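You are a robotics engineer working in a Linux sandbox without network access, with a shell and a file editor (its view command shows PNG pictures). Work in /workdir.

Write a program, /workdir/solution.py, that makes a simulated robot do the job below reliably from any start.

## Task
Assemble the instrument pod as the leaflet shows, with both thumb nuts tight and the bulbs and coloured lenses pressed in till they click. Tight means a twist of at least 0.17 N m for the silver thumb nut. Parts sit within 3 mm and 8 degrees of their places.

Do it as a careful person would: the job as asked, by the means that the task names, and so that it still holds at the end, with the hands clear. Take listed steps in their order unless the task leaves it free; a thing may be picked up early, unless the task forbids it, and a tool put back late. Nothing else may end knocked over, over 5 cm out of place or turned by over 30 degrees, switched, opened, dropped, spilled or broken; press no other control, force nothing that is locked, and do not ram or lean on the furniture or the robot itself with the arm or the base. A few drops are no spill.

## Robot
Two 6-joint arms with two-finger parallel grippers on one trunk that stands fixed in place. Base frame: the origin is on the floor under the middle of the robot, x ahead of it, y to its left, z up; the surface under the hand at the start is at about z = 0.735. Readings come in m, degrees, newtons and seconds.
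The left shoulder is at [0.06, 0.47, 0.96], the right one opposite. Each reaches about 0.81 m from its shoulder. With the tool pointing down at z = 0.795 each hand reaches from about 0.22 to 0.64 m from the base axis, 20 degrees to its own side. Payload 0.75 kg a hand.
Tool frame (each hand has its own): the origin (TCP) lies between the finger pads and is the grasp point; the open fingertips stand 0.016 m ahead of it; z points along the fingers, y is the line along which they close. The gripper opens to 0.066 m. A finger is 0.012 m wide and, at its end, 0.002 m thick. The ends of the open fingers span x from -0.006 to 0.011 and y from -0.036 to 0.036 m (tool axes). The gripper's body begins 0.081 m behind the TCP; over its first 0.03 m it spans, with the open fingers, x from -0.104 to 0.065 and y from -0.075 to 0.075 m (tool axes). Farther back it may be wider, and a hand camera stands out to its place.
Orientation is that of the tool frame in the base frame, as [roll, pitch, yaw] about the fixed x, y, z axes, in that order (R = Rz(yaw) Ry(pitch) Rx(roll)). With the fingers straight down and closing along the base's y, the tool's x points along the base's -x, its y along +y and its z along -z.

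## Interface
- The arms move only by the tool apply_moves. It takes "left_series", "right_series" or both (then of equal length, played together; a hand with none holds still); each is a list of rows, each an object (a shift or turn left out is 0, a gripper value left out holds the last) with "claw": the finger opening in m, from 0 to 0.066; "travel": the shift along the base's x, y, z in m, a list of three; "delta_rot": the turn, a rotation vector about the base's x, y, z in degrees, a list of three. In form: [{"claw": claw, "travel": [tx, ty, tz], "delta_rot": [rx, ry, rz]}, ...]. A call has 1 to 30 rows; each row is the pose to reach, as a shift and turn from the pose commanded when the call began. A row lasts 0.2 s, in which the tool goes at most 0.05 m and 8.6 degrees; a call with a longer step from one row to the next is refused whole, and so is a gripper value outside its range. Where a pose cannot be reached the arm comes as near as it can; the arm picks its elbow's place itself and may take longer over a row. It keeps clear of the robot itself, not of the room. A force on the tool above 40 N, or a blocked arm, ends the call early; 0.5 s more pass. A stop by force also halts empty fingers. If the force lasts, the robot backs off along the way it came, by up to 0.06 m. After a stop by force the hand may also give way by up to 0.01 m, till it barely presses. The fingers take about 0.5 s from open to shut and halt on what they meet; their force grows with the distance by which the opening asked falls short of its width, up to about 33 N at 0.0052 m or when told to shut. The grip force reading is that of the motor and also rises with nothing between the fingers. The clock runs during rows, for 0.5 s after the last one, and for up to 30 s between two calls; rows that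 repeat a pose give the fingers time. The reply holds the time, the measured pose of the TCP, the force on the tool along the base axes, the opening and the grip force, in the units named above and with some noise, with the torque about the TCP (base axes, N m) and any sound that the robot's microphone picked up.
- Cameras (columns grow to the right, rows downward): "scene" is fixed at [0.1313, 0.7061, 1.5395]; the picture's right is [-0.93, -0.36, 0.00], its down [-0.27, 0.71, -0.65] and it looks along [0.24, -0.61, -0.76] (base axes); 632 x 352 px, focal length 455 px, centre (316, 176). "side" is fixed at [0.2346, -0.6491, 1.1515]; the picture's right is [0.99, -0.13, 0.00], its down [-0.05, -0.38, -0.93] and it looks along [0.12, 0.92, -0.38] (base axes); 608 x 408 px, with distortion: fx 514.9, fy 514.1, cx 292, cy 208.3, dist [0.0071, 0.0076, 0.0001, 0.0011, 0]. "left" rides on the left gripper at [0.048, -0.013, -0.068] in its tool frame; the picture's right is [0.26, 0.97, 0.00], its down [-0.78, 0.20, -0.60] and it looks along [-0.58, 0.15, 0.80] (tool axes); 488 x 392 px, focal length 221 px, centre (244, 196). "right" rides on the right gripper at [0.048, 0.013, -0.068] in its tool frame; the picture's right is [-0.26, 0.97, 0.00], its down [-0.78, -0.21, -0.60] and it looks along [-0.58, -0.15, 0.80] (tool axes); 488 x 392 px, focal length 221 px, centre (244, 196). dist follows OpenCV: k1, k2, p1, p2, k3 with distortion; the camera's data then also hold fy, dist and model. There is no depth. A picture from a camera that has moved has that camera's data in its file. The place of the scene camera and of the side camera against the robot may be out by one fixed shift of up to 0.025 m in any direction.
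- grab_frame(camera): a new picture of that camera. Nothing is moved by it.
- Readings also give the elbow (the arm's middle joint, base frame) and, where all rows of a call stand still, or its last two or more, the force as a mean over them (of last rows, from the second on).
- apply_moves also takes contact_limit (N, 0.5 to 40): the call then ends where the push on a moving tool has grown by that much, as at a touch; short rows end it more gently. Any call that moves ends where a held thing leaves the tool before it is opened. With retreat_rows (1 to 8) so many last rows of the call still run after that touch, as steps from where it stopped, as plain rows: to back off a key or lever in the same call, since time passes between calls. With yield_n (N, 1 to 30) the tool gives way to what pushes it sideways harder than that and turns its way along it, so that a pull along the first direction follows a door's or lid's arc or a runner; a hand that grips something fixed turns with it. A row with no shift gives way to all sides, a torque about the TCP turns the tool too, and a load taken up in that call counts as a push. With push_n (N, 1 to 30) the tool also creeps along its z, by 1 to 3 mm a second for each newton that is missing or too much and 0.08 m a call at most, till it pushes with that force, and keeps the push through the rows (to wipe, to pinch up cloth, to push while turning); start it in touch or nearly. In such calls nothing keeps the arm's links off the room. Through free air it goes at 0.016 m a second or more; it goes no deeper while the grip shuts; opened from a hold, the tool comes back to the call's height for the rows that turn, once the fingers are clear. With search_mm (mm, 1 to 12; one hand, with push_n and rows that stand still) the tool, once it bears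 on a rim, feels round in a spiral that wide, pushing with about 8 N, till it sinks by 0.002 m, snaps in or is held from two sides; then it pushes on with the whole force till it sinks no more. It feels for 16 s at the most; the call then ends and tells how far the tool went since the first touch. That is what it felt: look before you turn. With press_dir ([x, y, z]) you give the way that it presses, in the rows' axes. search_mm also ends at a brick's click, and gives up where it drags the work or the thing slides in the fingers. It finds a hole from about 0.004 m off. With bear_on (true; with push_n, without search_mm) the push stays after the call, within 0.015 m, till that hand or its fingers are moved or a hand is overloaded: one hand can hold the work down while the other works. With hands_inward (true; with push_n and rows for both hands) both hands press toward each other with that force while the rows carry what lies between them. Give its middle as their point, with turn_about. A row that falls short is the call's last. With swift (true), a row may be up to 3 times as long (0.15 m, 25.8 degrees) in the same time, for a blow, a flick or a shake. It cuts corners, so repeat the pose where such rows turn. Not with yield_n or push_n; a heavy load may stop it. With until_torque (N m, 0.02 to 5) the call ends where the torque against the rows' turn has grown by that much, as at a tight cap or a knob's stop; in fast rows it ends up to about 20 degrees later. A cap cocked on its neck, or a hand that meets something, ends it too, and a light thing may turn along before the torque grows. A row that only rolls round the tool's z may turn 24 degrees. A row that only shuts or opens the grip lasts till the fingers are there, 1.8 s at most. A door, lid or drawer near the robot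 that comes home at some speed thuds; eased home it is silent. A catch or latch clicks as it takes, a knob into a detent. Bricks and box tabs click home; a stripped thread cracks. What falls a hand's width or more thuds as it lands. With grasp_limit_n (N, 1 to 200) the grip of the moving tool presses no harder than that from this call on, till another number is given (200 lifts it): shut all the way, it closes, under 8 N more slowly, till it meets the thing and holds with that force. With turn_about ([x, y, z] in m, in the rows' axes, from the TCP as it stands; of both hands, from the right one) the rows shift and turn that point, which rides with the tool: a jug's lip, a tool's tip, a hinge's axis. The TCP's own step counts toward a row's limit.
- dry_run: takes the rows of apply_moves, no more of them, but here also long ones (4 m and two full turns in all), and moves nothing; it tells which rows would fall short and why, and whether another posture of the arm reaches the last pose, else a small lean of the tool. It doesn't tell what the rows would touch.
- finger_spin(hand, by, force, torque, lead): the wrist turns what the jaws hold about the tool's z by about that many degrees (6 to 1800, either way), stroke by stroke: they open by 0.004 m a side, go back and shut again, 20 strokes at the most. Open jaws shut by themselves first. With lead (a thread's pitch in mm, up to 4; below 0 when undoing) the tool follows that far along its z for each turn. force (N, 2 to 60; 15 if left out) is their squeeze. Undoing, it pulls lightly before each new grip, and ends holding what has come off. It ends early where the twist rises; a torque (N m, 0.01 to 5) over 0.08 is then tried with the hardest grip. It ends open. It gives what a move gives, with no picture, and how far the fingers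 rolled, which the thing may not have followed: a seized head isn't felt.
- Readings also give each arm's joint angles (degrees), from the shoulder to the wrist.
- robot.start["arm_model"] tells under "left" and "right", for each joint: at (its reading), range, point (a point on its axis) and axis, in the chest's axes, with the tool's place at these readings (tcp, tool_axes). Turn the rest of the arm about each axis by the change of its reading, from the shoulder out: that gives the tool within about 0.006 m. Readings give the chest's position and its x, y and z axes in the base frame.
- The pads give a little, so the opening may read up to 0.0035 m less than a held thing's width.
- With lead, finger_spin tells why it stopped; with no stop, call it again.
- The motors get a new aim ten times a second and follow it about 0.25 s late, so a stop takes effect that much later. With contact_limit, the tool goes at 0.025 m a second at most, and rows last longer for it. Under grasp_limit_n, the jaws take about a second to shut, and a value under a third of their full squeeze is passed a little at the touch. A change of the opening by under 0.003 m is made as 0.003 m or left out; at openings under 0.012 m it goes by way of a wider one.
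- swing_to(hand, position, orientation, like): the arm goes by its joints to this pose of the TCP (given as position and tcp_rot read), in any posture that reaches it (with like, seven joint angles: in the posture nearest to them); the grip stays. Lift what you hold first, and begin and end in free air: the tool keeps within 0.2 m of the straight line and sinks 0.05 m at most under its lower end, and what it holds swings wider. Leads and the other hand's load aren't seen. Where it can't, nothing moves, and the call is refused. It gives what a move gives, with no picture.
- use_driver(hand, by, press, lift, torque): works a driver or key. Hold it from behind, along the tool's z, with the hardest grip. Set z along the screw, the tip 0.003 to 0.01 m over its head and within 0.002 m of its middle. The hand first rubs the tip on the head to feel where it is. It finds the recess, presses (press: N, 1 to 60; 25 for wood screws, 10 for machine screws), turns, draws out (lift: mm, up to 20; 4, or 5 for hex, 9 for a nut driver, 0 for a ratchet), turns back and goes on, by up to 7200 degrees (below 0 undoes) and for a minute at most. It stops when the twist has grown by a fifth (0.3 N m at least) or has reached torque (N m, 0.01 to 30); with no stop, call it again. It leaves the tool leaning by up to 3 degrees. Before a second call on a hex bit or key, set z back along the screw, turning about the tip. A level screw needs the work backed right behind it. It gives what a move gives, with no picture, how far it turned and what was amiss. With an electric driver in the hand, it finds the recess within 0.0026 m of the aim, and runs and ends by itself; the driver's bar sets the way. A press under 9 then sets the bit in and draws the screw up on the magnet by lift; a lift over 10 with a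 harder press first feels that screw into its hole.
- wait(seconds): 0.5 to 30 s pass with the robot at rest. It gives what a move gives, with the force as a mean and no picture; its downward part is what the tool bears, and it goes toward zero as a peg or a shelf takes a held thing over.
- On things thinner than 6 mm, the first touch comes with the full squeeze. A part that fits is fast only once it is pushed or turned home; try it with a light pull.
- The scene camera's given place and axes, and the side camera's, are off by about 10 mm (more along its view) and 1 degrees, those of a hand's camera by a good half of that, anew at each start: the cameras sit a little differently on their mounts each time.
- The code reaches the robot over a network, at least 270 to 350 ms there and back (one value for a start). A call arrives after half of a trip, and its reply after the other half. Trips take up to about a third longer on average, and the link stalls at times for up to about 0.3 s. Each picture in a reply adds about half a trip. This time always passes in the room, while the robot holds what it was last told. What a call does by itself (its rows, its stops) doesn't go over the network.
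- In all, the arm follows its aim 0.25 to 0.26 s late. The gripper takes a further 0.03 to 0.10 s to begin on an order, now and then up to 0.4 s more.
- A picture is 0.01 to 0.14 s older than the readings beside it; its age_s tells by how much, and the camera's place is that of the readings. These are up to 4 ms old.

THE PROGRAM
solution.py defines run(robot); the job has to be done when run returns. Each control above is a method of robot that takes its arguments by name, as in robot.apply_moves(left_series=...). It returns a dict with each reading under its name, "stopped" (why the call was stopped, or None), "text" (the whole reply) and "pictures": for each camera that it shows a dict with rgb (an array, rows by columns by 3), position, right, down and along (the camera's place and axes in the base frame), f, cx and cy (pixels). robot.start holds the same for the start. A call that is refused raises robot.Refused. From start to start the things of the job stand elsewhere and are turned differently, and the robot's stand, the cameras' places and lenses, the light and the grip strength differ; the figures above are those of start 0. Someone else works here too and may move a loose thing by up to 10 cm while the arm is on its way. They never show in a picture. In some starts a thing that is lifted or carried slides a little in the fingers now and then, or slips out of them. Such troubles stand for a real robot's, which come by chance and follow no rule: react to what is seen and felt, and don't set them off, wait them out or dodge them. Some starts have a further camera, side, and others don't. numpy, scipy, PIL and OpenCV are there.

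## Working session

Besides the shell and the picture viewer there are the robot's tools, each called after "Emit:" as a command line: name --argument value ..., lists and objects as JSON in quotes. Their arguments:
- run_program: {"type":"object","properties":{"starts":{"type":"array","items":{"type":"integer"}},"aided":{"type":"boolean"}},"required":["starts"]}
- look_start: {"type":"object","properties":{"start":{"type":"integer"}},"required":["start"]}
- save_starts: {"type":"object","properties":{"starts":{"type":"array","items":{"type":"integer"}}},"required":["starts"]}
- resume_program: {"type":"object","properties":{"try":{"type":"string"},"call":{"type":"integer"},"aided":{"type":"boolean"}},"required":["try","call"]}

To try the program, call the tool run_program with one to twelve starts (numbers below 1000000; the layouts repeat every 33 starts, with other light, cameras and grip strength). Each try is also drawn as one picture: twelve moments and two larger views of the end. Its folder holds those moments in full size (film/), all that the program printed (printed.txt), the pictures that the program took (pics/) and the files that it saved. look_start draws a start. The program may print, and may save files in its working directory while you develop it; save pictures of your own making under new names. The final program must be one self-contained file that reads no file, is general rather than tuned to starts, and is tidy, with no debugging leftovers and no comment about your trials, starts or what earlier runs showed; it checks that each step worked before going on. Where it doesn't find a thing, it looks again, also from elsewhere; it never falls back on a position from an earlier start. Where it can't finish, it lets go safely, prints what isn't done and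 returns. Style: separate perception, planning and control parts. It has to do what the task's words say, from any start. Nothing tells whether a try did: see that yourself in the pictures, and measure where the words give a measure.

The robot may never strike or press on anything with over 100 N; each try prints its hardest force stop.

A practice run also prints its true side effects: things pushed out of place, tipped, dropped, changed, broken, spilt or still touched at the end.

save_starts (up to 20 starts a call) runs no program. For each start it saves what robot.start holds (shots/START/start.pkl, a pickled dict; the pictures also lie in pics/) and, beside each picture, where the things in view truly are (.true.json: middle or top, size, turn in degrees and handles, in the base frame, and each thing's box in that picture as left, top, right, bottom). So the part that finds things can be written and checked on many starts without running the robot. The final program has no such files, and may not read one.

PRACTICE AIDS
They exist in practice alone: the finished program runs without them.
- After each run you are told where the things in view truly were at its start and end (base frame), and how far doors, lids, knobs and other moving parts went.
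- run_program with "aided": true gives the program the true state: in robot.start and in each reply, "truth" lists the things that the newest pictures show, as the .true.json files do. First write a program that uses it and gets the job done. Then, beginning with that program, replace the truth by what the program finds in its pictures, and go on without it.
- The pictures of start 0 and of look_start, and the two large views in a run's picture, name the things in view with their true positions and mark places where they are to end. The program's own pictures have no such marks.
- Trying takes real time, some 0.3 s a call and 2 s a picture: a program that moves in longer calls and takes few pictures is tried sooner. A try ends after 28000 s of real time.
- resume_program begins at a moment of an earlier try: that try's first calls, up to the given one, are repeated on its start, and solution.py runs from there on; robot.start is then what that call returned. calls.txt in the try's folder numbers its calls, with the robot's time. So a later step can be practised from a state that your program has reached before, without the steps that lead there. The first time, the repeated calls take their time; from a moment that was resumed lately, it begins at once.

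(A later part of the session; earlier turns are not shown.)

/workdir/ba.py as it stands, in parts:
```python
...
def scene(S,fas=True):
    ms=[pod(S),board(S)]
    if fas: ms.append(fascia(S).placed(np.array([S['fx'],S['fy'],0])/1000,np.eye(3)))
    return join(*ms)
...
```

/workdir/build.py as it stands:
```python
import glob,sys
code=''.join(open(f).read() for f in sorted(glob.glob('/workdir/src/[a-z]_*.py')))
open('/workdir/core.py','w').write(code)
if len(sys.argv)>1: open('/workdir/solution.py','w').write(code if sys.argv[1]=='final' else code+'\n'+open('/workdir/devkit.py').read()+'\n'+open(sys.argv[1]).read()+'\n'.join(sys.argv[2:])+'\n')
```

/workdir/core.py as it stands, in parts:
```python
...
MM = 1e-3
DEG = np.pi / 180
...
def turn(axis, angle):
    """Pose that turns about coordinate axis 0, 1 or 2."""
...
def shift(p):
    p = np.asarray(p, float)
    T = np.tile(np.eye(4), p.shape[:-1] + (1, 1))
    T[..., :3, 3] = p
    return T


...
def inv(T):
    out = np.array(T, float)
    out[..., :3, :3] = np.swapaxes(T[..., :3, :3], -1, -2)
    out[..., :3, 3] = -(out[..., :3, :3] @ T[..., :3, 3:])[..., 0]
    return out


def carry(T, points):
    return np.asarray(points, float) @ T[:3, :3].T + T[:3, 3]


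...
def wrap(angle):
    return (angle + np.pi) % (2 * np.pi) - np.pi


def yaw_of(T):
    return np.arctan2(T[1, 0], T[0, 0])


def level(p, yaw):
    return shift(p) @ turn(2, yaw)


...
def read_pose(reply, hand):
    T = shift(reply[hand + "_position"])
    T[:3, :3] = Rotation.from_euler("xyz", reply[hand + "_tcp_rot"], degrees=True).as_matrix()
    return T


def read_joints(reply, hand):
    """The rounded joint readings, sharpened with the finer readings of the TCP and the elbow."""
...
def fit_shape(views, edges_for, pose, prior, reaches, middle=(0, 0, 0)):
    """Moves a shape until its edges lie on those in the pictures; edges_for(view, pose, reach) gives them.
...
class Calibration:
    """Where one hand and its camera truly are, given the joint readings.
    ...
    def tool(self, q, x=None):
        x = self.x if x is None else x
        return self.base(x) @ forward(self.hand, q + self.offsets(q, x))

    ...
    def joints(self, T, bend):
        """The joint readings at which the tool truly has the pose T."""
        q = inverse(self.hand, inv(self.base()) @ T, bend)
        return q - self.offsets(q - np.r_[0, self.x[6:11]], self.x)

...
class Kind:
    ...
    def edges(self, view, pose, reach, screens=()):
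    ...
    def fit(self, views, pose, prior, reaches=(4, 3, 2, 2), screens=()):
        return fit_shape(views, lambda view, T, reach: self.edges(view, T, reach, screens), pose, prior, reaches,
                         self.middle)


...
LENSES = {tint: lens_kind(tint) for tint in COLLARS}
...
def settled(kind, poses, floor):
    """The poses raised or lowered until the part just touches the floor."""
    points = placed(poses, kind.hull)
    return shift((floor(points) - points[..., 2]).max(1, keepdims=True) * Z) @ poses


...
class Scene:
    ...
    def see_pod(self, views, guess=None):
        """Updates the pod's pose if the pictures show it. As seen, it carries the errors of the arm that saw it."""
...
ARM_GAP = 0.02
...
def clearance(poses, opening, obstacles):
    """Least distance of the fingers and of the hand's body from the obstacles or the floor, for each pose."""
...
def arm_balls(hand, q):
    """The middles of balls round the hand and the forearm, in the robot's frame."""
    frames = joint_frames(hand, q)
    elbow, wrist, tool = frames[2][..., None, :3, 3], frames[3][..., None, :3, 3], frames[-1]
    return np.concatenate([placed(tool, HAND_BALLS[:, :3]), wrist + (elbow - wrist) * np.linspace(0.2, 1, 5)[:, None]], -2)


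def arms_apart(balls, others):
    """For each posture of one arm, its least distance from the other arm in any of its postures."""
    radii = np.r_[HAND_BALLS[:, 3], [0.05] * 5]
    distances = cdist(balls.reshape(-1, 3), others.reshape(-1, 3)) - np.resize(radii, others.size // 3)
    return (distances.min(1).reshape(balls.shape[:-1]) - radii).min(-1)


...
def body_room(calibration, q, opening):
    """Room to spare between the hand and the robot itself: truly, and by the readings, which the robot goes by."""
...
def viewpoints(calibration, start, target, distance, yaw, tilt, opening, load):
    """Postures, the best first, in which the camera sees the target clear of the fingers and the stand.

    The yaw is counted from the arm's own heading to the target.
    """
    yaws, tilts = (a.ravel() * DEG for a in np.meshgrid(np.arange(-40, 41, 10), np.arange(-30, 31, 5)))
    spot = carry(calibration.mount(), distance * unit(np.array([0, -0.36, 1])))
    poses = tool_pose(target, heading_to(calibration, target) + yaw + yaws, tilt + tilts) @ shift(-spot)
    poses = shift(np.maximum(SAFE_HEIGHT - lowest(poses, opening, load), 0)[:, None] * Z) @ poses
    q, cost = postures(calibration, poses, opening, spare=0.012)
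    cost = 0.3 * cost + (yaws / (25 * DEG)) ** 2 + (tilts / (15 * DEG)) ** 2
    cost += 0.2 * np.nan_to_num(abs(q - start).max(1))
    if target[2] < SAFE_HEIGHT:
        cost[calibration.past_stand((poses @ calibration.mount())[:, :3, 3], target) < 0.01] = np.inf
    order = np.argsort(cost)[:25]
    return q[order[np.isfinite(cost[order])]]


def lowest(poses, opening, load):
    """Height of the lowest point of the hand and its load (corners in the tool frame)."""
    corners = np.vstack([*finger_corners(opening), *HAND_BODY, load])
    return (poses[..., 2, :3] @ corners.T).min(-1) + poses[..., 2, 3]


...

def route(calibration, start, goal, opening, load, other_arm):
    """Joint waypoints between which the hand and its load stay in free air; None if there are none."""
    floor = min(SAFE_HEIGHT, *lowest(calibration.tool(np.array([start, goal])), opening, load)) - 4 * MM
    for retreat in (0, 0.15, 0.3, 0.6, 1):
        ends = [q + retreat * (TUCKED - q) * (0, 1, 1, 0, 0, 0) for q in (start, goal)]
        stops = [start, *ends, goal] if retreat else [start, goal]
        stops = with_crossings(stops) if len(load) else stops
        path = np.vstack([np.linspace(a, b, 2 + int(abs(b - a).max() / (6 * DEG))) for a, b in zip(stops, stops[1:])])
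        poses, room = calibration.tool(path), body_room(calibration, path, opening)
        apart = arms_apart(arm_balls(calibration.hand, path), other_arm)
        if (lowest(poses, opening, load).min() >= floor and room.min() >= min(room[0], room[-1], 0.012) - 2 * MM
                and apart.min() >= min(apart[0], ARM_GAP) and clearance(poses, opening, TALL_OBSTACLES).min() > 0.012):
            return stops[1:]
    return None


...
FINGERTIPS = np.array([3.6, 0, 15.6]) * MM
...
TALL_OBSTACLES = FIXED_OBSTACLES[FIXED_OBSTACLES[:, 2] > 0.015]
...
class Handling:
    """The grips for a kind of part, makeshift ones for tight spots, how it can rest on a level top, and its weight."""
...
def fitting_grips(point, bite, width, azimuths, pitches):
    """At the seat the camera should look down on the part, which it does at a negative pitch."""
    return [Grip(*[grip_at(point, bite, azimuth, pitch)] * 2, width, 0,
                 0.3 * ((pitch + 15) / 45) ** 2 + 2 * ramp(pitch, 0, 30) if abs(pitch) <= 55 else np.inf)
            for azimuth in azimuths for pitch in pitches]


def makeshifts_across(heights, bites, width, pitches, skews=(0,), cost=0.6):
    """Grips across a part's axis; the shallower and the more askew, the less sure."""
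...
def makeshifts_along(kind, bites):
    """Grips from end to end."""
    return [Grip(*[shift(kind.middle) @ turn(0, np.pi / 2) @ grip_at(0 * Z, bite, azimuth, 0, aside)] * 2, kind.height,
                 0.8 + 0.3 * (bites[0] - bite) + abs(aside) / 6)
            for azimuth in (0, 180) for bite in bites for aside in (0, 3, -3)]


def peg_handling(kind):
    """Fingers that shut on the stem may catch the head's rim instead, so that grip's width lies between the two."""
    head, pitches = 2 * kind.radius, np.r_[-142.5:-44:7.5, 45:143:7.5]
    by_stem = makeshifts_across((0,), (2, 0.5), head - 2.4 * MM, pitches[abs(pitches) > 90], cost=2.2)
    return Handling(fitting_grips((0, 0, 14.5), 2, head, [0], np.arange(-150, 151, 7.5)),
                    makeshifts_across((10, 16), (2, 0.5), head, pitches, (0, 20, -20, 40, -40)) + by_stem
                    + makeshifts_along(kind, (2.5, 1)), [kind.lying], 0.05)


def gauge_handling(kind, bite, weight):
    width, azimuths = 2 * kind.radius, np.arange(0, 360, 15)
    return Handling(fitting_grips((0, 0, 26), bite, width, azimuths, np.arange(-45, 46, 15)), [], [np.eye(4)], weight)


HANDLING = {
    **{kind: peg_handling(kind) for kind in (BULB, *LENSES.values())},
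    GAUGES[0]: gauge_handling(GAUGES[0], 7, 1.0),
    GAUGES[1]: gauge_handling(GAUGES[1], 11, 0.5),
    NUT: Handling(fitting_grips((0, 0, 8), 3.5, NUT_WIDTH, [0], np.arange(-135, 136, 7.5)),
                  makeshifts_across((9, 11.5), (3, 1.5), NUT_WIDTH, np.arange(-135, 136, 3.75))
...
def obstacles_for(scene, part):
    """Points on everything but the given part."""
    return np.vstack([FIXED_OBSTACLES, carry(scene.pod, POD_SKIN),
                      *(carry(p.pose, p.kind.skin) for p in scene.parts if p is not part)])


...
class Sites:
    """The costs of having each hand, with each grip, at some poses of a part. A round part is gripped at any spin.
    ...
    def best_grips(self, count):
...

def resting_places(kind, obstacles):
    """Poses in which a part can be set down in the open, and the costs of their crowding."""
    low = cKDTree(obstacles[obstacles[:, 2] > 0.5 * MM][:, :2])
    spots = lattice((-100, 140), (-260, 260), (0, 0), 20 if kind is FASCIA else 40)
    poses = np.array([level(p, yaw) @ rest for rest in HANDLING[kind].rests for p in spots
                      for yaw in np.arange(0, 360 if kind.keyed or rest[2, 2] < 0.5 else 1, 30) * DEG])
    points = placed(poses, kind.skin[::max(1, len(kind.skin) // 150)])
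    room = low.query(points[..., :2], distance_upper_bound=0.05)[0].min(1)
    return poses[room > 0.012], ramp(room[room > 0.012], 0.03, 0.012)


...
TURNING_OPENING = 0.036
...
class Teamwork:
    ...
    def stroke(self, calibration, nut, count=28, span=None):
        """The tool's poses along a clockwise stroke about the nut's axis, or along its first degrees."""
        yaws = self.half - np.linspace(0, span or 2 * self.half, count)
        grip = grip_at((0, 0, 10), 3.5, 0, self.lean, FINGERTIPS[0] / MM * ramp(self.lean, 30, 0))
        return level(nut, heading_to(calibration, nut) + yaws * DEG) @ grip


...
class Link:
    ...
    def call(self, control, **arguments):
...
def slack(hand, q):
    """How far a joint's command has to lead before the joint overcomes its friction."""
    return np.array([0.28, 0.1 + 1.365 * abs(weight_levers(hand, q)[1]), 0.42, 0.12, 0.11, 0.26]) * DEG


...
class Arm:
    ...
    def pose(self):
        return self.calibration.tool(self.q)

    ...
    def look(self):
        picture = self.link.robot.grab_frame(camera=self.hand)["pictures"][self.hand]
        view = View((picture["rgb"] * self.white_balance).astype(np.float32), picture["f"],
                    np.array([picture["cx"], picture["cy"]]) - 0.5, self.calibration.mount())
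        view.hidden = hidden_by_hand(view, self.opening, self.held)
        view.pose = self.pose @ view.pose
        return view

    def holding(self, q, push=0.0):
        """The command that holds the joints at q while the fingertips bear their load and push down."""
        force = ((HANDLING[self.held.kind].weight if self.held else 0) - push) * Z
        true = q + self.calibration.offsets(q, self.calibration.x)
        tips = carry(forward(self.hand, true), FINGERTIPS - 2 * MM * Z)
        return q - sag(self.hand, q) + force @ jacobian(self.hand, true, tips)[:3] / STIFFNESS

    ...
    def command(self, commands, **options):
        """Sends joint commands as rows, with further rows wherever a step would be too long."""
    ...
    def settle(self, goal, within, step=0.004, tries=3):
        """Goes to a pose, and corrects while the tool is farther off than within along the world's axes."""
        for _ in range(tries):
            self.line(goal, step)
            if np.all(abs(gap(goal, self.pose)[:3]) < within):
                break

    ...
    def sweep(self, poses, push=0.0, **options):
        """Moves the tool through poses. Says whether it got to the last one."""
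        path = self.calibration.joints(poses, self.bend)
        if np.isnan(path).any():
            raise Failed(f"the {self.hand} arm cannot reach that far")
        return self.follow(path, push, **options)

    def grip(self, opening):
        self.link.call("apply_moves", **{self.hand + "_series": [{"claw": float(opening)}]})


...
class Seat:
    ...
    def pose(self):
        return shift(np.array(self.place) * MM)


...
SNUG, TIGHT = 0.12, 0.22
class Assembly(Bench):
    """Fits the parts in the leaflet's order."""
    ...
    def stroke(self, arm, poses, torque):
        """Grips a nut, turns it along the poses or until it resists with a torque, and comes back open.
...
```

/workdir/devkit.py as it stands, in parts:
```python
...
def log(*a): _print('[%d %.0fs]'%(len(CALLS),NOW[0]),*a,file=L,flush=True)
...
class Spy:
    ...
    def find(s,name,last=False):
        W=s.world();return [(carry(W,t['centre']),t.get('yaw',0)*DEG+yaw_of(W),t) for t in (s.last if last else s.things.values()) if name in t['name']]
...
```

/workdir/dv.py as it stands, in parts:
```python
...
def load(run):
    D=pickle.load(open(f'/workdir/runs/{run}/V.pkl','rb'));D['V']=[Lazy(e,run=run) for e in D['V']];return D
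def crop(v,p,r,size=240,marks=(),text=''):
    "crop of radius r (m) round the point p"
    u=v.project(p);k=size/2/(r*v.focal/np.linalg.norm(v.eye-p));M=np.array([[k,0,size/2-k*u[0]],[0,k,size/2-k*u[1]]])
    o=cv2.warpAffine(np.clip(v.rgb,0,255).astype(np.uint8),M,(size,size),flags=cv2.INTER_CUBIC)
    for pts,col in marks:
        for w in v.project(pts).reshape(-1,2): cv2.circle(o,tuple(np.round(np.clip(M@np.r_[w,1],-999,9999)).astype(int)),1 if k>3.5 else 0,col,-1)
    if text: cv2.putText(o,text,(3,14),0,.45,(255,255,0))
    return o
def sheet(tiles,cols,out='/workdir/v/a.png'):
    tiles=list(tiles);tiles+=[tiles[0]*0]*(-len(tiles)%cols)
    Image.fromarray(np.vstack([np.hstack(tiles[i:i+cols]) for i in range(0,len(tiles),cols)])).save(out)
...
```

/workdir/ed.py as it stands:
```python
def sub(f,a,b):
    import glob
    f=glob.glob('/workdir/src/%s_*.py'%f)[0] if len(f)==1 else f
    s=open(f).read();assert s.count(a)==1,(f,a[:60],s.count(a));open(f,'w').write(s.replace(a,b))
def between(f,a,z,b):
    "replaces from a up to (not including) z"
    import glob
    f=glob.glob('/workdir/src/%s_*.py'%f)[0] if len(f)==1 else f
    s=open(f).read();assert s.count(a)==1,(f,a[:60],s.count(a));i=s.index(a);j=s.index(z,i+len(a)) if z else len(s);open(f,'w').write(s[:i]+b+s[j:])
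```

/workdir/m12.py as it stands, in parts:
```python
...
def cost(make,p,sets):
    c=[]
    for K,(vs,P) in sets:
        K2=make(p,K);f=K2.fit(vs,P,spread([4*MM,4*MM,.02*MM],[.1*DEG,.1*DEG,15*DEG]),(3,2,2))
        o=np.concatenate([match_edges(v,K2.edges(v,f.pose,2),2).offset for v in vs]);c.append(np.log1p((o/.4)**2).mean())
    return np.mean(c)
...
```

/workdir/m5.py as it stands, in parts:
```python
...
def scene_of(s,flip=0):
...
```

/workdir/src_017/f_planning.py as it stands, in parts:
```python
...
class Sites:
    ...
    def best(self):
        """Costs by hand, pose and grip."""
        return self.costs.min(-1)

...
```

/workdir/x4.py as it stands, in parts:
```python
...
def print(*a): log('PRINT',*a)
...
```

View /workdir/v/a.png

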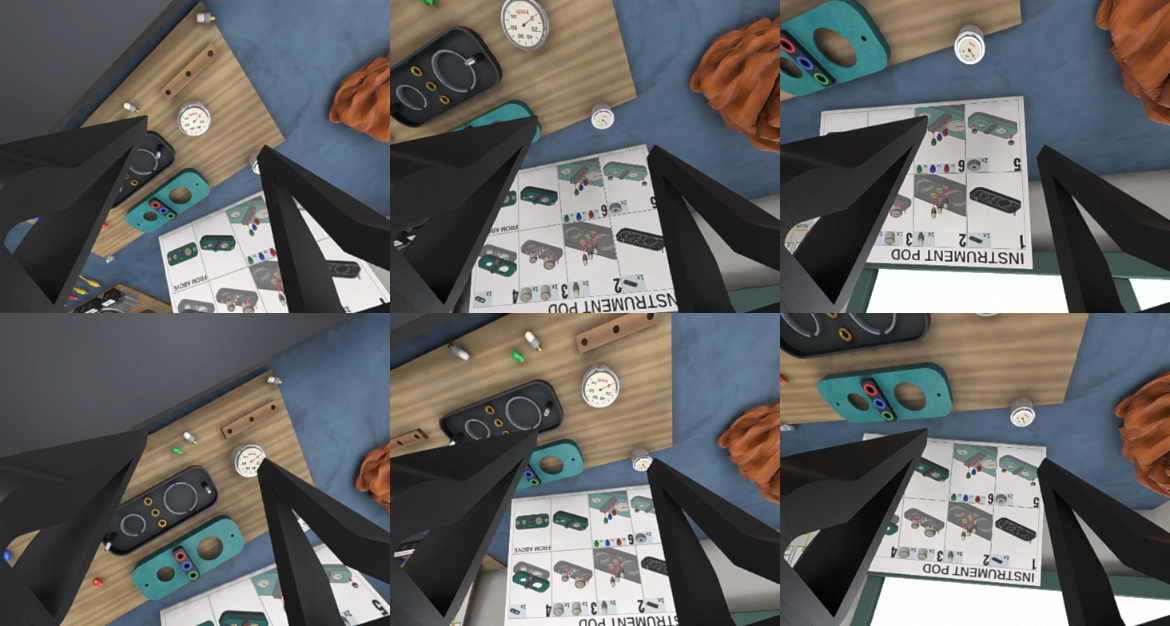

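```bash
cd /workdir; cat > a.py <<'E'
from dv import *
D=load('021_start41');V=D['V'];C=D['calls']
x,rb,nm=D['cal'][0];c=Calibration('left',nm,rb);c.x=x
for i in list(range(830,838))+list(range(867,875)):
    k,kw,r=C[i]
    if k!='grab_frame':
        T=c.tool(read_joints(r,'left'));print(i+1,k,len(kw.get('left_series',[])),carry(T,FINGERTIPS)/MM,T[:3,2],T[:3,1],r['left_gripper_width'],r['left_ft_force'])
t=[]
for e in V:
    if 825<e['call']<886:
        t.append(crop(e['v'],np.array([-142,-52,-1])*MM,.04,240,[(m,(255,0,255)) for m in e['marks'][:1]],str(e['call'])+e['h']))
sheet(t,5)
E
python3 a.py; sed -n '/CK 9/,/CK 10/p' runs/021_start63/log.txt | grep -E "PICK|inspect|held|height|truth" | cut -c1-150 | head -24
```

```text
831 apply_moves 7 [-141.82  -53.02   28.76] [-0.47  0.38 -0.8 ] [ 0.63  0.77 -0.  ] 0.022 [-0.7, -0.4, -0.4]
833 apply_moves 8 [-141.64  -53.22    7.81] [-0.44  0.41 -0.8 ] [0.68 0.74 0.  ] 0.022 [-0.3, -0.2, 0.2]
834 apply_moves 4 [-141.95  -52.7     8.6 ] [-0.44  0.41 -0.8 ] [0.68 0.73 0.  ] 0.022 [-3.6, 4.6, -0.2]
835 apply_moves 4 [-142.1   -52.6     7.64] [-0.44  0.41 -0.8 ] [0.68 0.73 0.  ] 0.022 [0.1, 0.3, -0.9]
836 apply_moves 1 [-141.83  -52.6     8.63] [-0.44  0.41 -0.8 ] [0.68 0.73 0.  ] 0.0 [-0.3, -1.0, -0.3]
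837 apply_moves 1 [-141.83  -52.6     8.63] [-0.44  0.41 -0.8 ] [0.68 0.73 0.  ] 0.022 [0.5, -0.3, -0.4]
838 apply_moves 9 [-142.04  -53.6    76.64] [-0.44  0.41 -0.8 ] [0.68 0.73 0.  ] 0.022 [1.5, -3.2, -0.3]
868 apply_moves 7 [-140.86  -52.34   28.41] [-0.5   0.33 -0.8 ] [0.55 0.83 0.  ] 0.022 [0.1, 0.7, -0.5]
870 apply_moves 8 [-142.39  -53.      8.4 ] [-0.52  0.3  -0.8 ] [0.49 0.87 0.  ] 0.022 [-3.4, 4.5, 0.8]
871 apply_moves 4 [-141.31  -53.23    7.69] [-0.51  0.3  -0.81] [0.5  0.87 0.  ] 0.022 [-1.0, 2.5, -0.5]
872 apply_moves 4 [-141.79  -51.96    8.67] [-0.51  0.3  -0.81] [0.49 0.87 0.  ] 0.022 [0.7, -0.1, -0.5]
873 apply_moves 1 [-141.97  -51.97    9.32] [-0.51  0.3  -0.8 ] [0.49 0.87 0.  ] 0.0 [0.5, -1.8, -1.1]
874 apply_moves 1 [-141.96  -52.06    9.42] [-0.51  0.3  -0.8 ] [0.49 0.87 0.  ] 0.022 [0.8, -1.7, -1.6]
875 apply_moves 9 [-142.26  -53.     73.88] [-0.51  0.29 -0.81] [ 0.49  0.87 -0.  ] 0.022 [3.6, -6.0, -0.6]
[837 1646s]   inspect blue lens left [-147 16 -1] 0.75/t180 0.74/t180 0.63/t90 0.62/t90 0.59/t0 views 2
[838 1657s] PICK blue lens left relay -37/52 MAKESHIFT 1.0 w13 skew0 roll0 cost 3.9 open 25/25
[848 1674s]   held 0.88/36 [0.5 0.0 0.1 0.0 -0.0 0.0] open 11.2
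[854 1683s]   held 0.80/33 [-0.1 -0.0 0.0 0.0 0.0 -0.1] open 11.2
[865 1701s]   inspect blue lens left [-18 259 6] 0.87/t90 0.86/t90 0.68/t180 0.65/t0 0.64/t90 views 2
[866 1703s] PICK blue lens left final 45/-45 roll-0 cost 0.7 open 25/25
[876 1719s]   held 0.80/32 [0.0 -0.4 -0.8 0.1 -0.0 -0.2] open 11.6
[882 1728s]   held 0.84/32 [0.3 0.1 0.5 0.1 -0.0 -0.1] open 11.6
[884 1730s]   held 0.92/36 [0.1 -0.3 -0.7 0.1 -0.0 -0.1] open 11.6
[889 1740s]   height 6.5
[890 1740s]   truth lens [1 -9 54] t1 y-166; pod [2 8] -7
[892 1742s]   held 0.70/28 [-0.1 0.2 0.6 0.1 -0.1 -0.1] open 11.6
[896 1750s]   height 6.6
[897 1750s]   truth lens [1 -9 55] t1 y-166; pod [2 7] -7
[899 1752s]   held 0.74/28 [-0.0 0.0 0.1 0.1 -0.1 -0.2] open 11.6
[904 1762s]   height 7.8
[905 1762s]   truth lens [3 -10 56] t1 y-166; pod [2 7] -7
[907 1764s]   held 0.82/31 [0.0 0.0 0.1 -0.0 -0.0 -0.0] open 11.6
[910 1770s]   height 7.8
[911 1770s]   truth lens [0 -10 56] t1 y-166; pod [2 7] -7
[913 1772s]   held 0.89/34 [0.1 -0.2 -0.7 0.1 -0.0 -0.1] open 11.6
[918 1782s]   height 4.2
[919 1782s]   truth lens [1 -8 52] t1 y-166; pod [2 7] -7
[933 1803s]   truth lens [1 -8 49] t0 y-166; pod [2 7] -7
```

View /workdir/v/a.png

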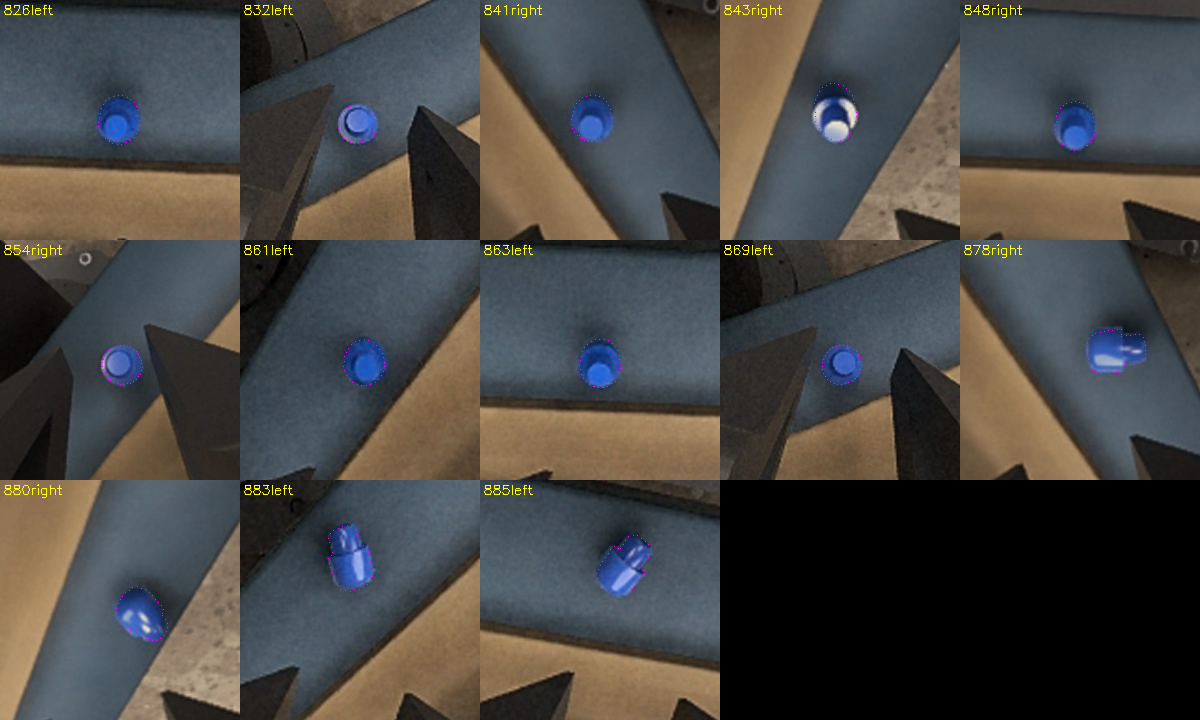

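```bash
cd /workdir; cat > a.py <<'E'
from ed import *
between('f',"        poses, room = calibration.tool(path), body_room","            return stops[1:]","""        poses = calibration.tool(path)
        if (lowest(poses, opening, load).min() >= floor and keeps(body_room(calibration, path, opening), 0.012)
                and keeps(arms_apart(arm_balls(calibration.hand, path), other_arm), ARM_GAP)
                and keeps(clearance(poses, opening, TALL_OBSTACLES).min(0), 0.012)):
""")
sub('f',"def route(calibration,",'''def keeps(room, wanted):
    """Whether the room along a way ends above nil and is nowhere much less than wanted, or than at its ends."""
    return room[-1] > 0 and room.min() >= min(room[0], room[-1], wanted) - 2 * MM


def route(calibration,''')
sub('f',"""    order = np.argsort(cost)[:25]
""","""    cost[clearance(poses, opening, TALL_OBSTACLES).min(0) < 0.015] = np.inf
    order = np.argsort(cost)[:25]
""")
sub('f',"makeshifts_across((0,), (2, 0.5), head - 2.4 * MM, pitches[abs(pitches) > 90], cost=2.2)","makeshifts_across((0,), (5, 3.5, 2), head - 2.4 * MM, pitches[abs(pitches) > 90], cost=1.8)")
sub('e',"""        return fit_shape(views, lambda view, T, reach: self.edges(view, T, reach, screens), pose, prior, reaches,
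                         self.middle)
""","""        \"\"\"Fits the part's edges to pictures. A round part keeps the spin it was given.\"\"\"
        fit = fit_shape(views, lambda view, T, reach: self.edges(view, T, reach, screens), pose, prior, reaches,
                        self.middle)
        if not self.keyed:
            fit.pose = fit.pose @ turn(2, -yaw_of(inv(pose) @ fit.pose))
        return fit
""")
E
python3 a.py; python3 build.py; grep -n "def yaw_of" -A3 core.py; cat m5.py
```

```text
95:def yaw_of(T):
96-    return np.arctan2(T[1, 0], T[0, 0])
97-
98-
from dv import *
import time,truth,sys
t0=time.time()
def scene_of(s,flip=0):
    th=truth.things(s)
    b=[t for t in th if 'board' in t['name']][0];W=inv(level([*b['centre'][:2],.745],(b['yaw']+90)*DEG)@shift([-.02,0,0]))
    cals=[]
    for h in SIDE:
        c=Calibration(h,np.eye(4),W);cals.append(c)
    sc=Scene()
    for t in th:
        n=t['name'];K=BULB if 'bulb' in n else NUT if 'nut' in n else FASCIA if 'fascia' in n else GAUGES[0] if 'speed' in n else GAUGES[1] if 'fuel' in n else LENSES[n.split()[0]] if 'lens' in n else None
        if not K: continue
        yaw=t['yaw']*DEG+yaw_of(W)+(90*DEG if K.keyed else 180*DEG if 'lens' in n else 0)+flip*np.pi*(not K.keyed and 80<t['tilt']<100)
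        sc.parts.append(Part(K,level(carry(W,t['centre']),yaw)@turn(1,t['tilt']*DEG*(not K.keyed))@shift(-K.middle)))
    for p in sc.parts:
        if not p.kind.keyed: p.pose=settled(p.kind,p.pose[None],sc.floor_for(p))[0]
    return sc,cals
def seats(): return [(s.kind,s.pose) for s in SEATS]
def tl(T): return np.arccos(np.clip(-T[2,2],-1,1))/DEG*np.sign(-T[2,0]+1e-6)
if __name__=='__main__':
  for s in map(int,sys.argv[1:]):
    sc,cals=scene_of(s%100,s//100);out=[];t0=time.time()
    for K,seat in seats():
        p=[p for p in sc.parts if p.kind is K and p.seat is None][0];o=K.name[:4]+':';worst=0
        for leg in range(4):
            try: tr=plan_transfer(cals,p,seat,obstacles_for(sc,p),([],[]),(0,0))
            except Failed: o+='FAIL%s'%(p.middle/MM).round();worst=99;break
            A=tr.start@tr.grip.approach;r=np.arcsin(abs(A[2,1]))/DEG
            o+='LR'[tr.hand]+'%.0f%s/%.0f%s(%.1f)'%(tl(A),'r%.0f'%r if r>7 else '',tl(tr.goal@tr.grip.tool),'*%.1f'%tr.grip.taking if tr.grip.taking else '',tr.cost);p.pose=tr.goal;worst=max(worst,tr.cost+5*(tr.grip.taking>0 or r>7))
            if tr.final: break
        p.seat=seat;p.pose=seat
        if worst>4.5: out.append(o)
    print(s,'%.0fs'%(time.time()-t0),*out,flush=True)
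```

```bash
cd /workdir; cat > a.py <<'E'
from ed import *
between('f',"        poses = calibration.tool(path)\n        if (lowest","            return stops[1:]","""        poses, apart = calibration.tool(path), arms_apart(arm_balls(calibration.hand, path), other_arm)
        if (lowest(poses, opening, load).min() >= floor and apart.min() >= min(apart[0] - 2 * MM, ARM_GAP)
                and roomy(body_room(calibration, path, opening))
                and roomy(clearance(poses, opening, TALL_OBSTACLES).min(0))):
""")
between('f',"def keeps(room, wanted):","def route(calibration,",'''def roomy(room):
    """Whether a way keeps a finger's width of room, or about as much as it has at its ends."""
    return room.min() >= min(room[0], room[-1], 0.012) - 2 * MM


''')
E
python3 a.py; python3 build.py; (python3 m5.py 8 30 1 | cut -c1-400) & (python3 m5.py 3 5 6 7 10 12 | cut -c1-400); wait
cat > x8.py <<'E'
def measured(job,arm,team,nut,tag,span=20,n=5):
    v=arm.look();before=job.scene.pod
    if job.scene.see_pod([v]): nut=carry(job.scene.pod@inv(before),nut)
    poses=team.stroke(arm.calibration,nut,n+1,span);arm.settle(poses[0],1.2*MM);arm.grip(0)
    def rd(cmd=None):
        R=arm.link.reply;h=arm.hand;t=np.array(R[h+'_ft_torque']);F=np.array(R[h+'_ft_force']);T=arm.pose
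        return '%.1f:%.2f/%.2f%s'%(wrap(yaw_of(T)-yaw_of(poses[0]))/-DEG,t[2],-t@read_pose(R,h)[:3,2],'' if arm.opening>.0225 else 'w%.0f'%(arm.opening/MM))
    def ny():
        arm.look();spy=ST['spy'];pod=spy.find('pod back')[0];ns=spy.find('nut',True)
        return '(%.0f)'%(wrap(min(ns,key=lambda n:np.linalg.norm(n[0]-arm.pose[:3,3]))[1]-pod[1])/DEG) if ns else '(?)'
    out=[rd()+ny()];path=arm.calibration.joints(poses,arm.bend)
    for a,b in zip(path,path[1:]):
        hd=np.where(abs(b-a)>.004*DEG,np.sign(b-a),0)
        ok=arm.command([arm.holding(q,2)+hd*slack(arm.hand,q) for q in((a+b)/2,b)]);out.append(rd()+ny())
        if not ok: break
    arm.link.call('wait',seconds=1.5);out.append('wait '+rd());arm.grip(TURNING_OPENING)
    pod=ST['spy'].find('pod back')[0];log('  M',tag,*out,'pod %.0f'%(pod[1]/DEG+90));arm.sweep(poses[::-1]);return nut,ok
def run_down(job,arm,team,nut,brace):
    n=int(np.ceil(2110/(2*team.half)));span=2110/n;fast=team.stroke(arm.calibration,nut,2+int(span/8.4),span)
    for k in range(n):
        if job.stroke(arm,fast,SNUG): brace();break
    for k in range(11):
        nut,ok=measured(job,arm,team,nut,k)
        if not ok: brace()
Assembly.run_down=run_down
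E
```

```text
8 28s bulb:L-15/-15*0.6(3.6)L45/-45(1.4) blue:L-40/52*2.7(7.1)L45/-45(0.7)
30 11s blue:R-40/45*0.6(3.6)R45/-45(0.7) red :R38/38*1.3(5.1)R45/-45(0.6)
1 15s bulb:L15/0*0.8(3.8)L45/-45(1.5)
3 10s
5 10s
6 16s
7 25s bulb:L0/0*0.8(3.7)L45/-45(1.4) thum:R-30/0*0.8(3.2)R52/-38(0.6) blue:R0/0*0.8(3.1)R45/-45(0.7)
10 10s thum:R-33r12/8*0.6(4.1)L38/-52(0.7)
12 15s bulb:L15/0*0.8(3.8)L45/-45(1.4)
```

```bash
cd /workdir; cat > a.py <<'E'
from ed import *
between('f','def peg_handling(kind):','def gauge_handling','''def peg_handling(kind):
    """Fingers that shut on the stem may catch the head's rim instead, so that grip's width lies between the two.

    A peg may be put down head first and aslant, since it then topples onto its side.
    """
    head, pitches = 2 * kind.radius, np.r_[-142.5:-44:7.5, 45:143:7.5]
    makeshifts = (makeshifts_across((10, 16), (2, 0.5), head, pitches, (0, 20, -20, 40, -40))
                  + makeshifts_across((0,), (5, 3.5, 2), head - 2.4 * MM, pitches[abs(pitches) > 90], cost=1.8)
                  + makeshifts_along(kind, (2.5, 1)))
    aslant = settled(kind, (turn(1, 120 * DEG) @ shift(-kind.middle))[None], floor_height)[0]
    return Handling(fitting_grips((0, 0, 14.5), 2, head, [0], np.arange(-150, 151, 7.5)), makeshifts,
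                    [kind.lying, aslant], 0.05)


''')
sub('f','''def resting_places(kind, obstacles):
    """Poses in which a part can be set down in the open, and the costs of their crowding."""
''','''def resting_places(part, obstacles):
    """Poses in which a part can be set down in the open, and the costs of their crowding.

    Only a part that is head down may be set down so.
    """
    kind = part.kind
    rests = [rest for rest in HANDLING[kind].rests if rest[2, 2] > -0.1 or part.pose[2, 2] < -0.7]
''')
sub('f',"for rest in HANDLING[kind].rests for p in spots\n","for rest in rests for p in spots\n")
sub('f',"resting_places(kind, obstacles)\n        transfer","resting_places(part, obstacles)\n        transfer")
sub('m5.py',"p.pose=tr.goal;worst","p.pose=tr.goal if tr.final or tr.goal[2,2]>-.1 else level(tr.goal[:3,3]*(1,1,0),np.arctan2(tr.goal[1,2],tr.goal[0,2]))@K.lying;worst")
E
python3 a.py; python3 build.py; (python3 m5.py 8 | cut -c1-400) & (python3 m5.py 30 | cut -c1-400); wait
```

```text
30 13s blue:R-40/45*0.6(3.6)R45/-45(0.7) red :R38/38*1.3(5.1)R45/-45(0.6)
8 28s bulb:L-15/-15*0.6(3.6)L45/-45(1.4) blue:L-40/52*2.7(7.1)L45/-45(0.7)
```

```bash
cd /workdir; cat > a.py <<'E'
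from m5 import *
sc,cals=scene_of(8);K=LENSES['blue'];p=[p for p in sc.parts if p.kind is K][0];print(p.middle/MM,p.pose[2,2])
ob=obstacles_for(sc,p);H=HANDLING[K]
S=Sites(cals,K,H.makeshifts,p.pose[None],ob,([],[]),True)
b0=S.best.copy()
gs=S.best_grips(12)
for g in gs:
    i=H.makeshifts.index(g);print(i,'take %.1f w%.0f'%(g.taking,g.width/MM),carry(g.tool,FINGERTIPS)/MM,'pitch %.0f'%(np.arccos(-g.tool[2,2])/DEG*np.sign(g.tool[0,2])),S.costs[:,0,i].min(-1))
E
python3 a.py
```

```text
[-141.    -54.     -0.76] -0.992546151641322
573 take 1.8 w10 [3.04 0.   3.97] pitch 142 [2.61 2.57]
560 take 1.8 w10 [-3.04  0.    3.97] pitch -142 [2.86 2.85]
587 take 2.2 w10 [2.13 0.   2.78] pitch 142 [3.07 3.  ]
561 take 1.8 w10 [-3.54  0.    3.54] pitch -135 [4.12 3.12]
574 take 2.2 w10 [-2.13  0.    2.78] pitch -142 [3.26 3.28]
601 take 2.7 w10 [1.22 0.   1.59] pitch 142 [3.52 3.44]
575 take 2.2 w10 [-2.47  0.    2.47] pitch -135 [3.48 3.47]
141 take 1.7 w13 [-0.3  0.  10.4] pitch -142 [4.48 3.56]
588 take 2.7 w10 [-1.22  0.    1.59] pitch -142 [3.66 3.71]
589 take 2.7 w10 [-1.41  0.    1.41] pitch -135 [3.93 3.83]
1 take 1.3 w13 [-1.22  0.   11.59] pitch -142 [5.33 4.44]
277 take 1.7 w13 [ 0.3  0.  10.4] pitch 142 [ inf 4.78]
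```

```bash
cd /workdir; cat > a.py <<'E'
from ed import *
sub('f',"np.r_[-142.5:-44:7.5, 45:143:7.5]","np.r_[-165, -142.5:-44:7.5, 45:143:7.5, 165, 180]")
sub('f',"turn(1, 120 * DEG)","turn(1, 130 * DEG)")
E
python3 a.py; python3 build.py; (python3 m5.py 8 | cut -c1-400) & (python3 m5.py 30 | cut -c1-400); wait
```

```text
30 12s blue:R-40/45*0.6(3.6)R45/-45(0.7) red :R38/38*1.3(5.1)R45/-45(0.6)
8 21s bulb:L-15/-15*0.6(3.6)L45/-45(1.4) blue:L22/-35*0.6(4.6)L0/0(2.1)L45/-45(0.6)
```

```bash
cd /workdir; python3 build.py x4.py "SKIP=(0,1,2,3,4,8,9,10)" "SKIPS={41:(0,1,2,3,4,6,7,8,10)}" "exec(open('/workdir/x8.py').read())" && tail -5 solution.py | cut -c1-150; python3 lint.py 2>&1 | grep -v "unused local" | head
```

```text
    log('END cpu %.0f wall %.0f mem %d'%(time.process_time(),time.time()-T0,__import__('resource').getrusage(0).ru_maxrss/1e3),'fitted',len(job.scene.
T0=time.time();STRIP=();THUMB=();import os;START=int(os.getcwd().split('start')[-1]);RESUME=None;SKIP=();SKIPS={};TRIES=4
SKIP=(0,1,2,3,4,8,9,10)
SKIPS={41:(0,1,2,3,4,6,7,8,10)}
exec(open('/workdir/x8.py').read())
unused: []
odd attrs: set()
long: [(757, 125), (945, 125), (1256, 121), (1306, 123), (1327, 122), (1459, 124), (2521, 126)] 2575
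```

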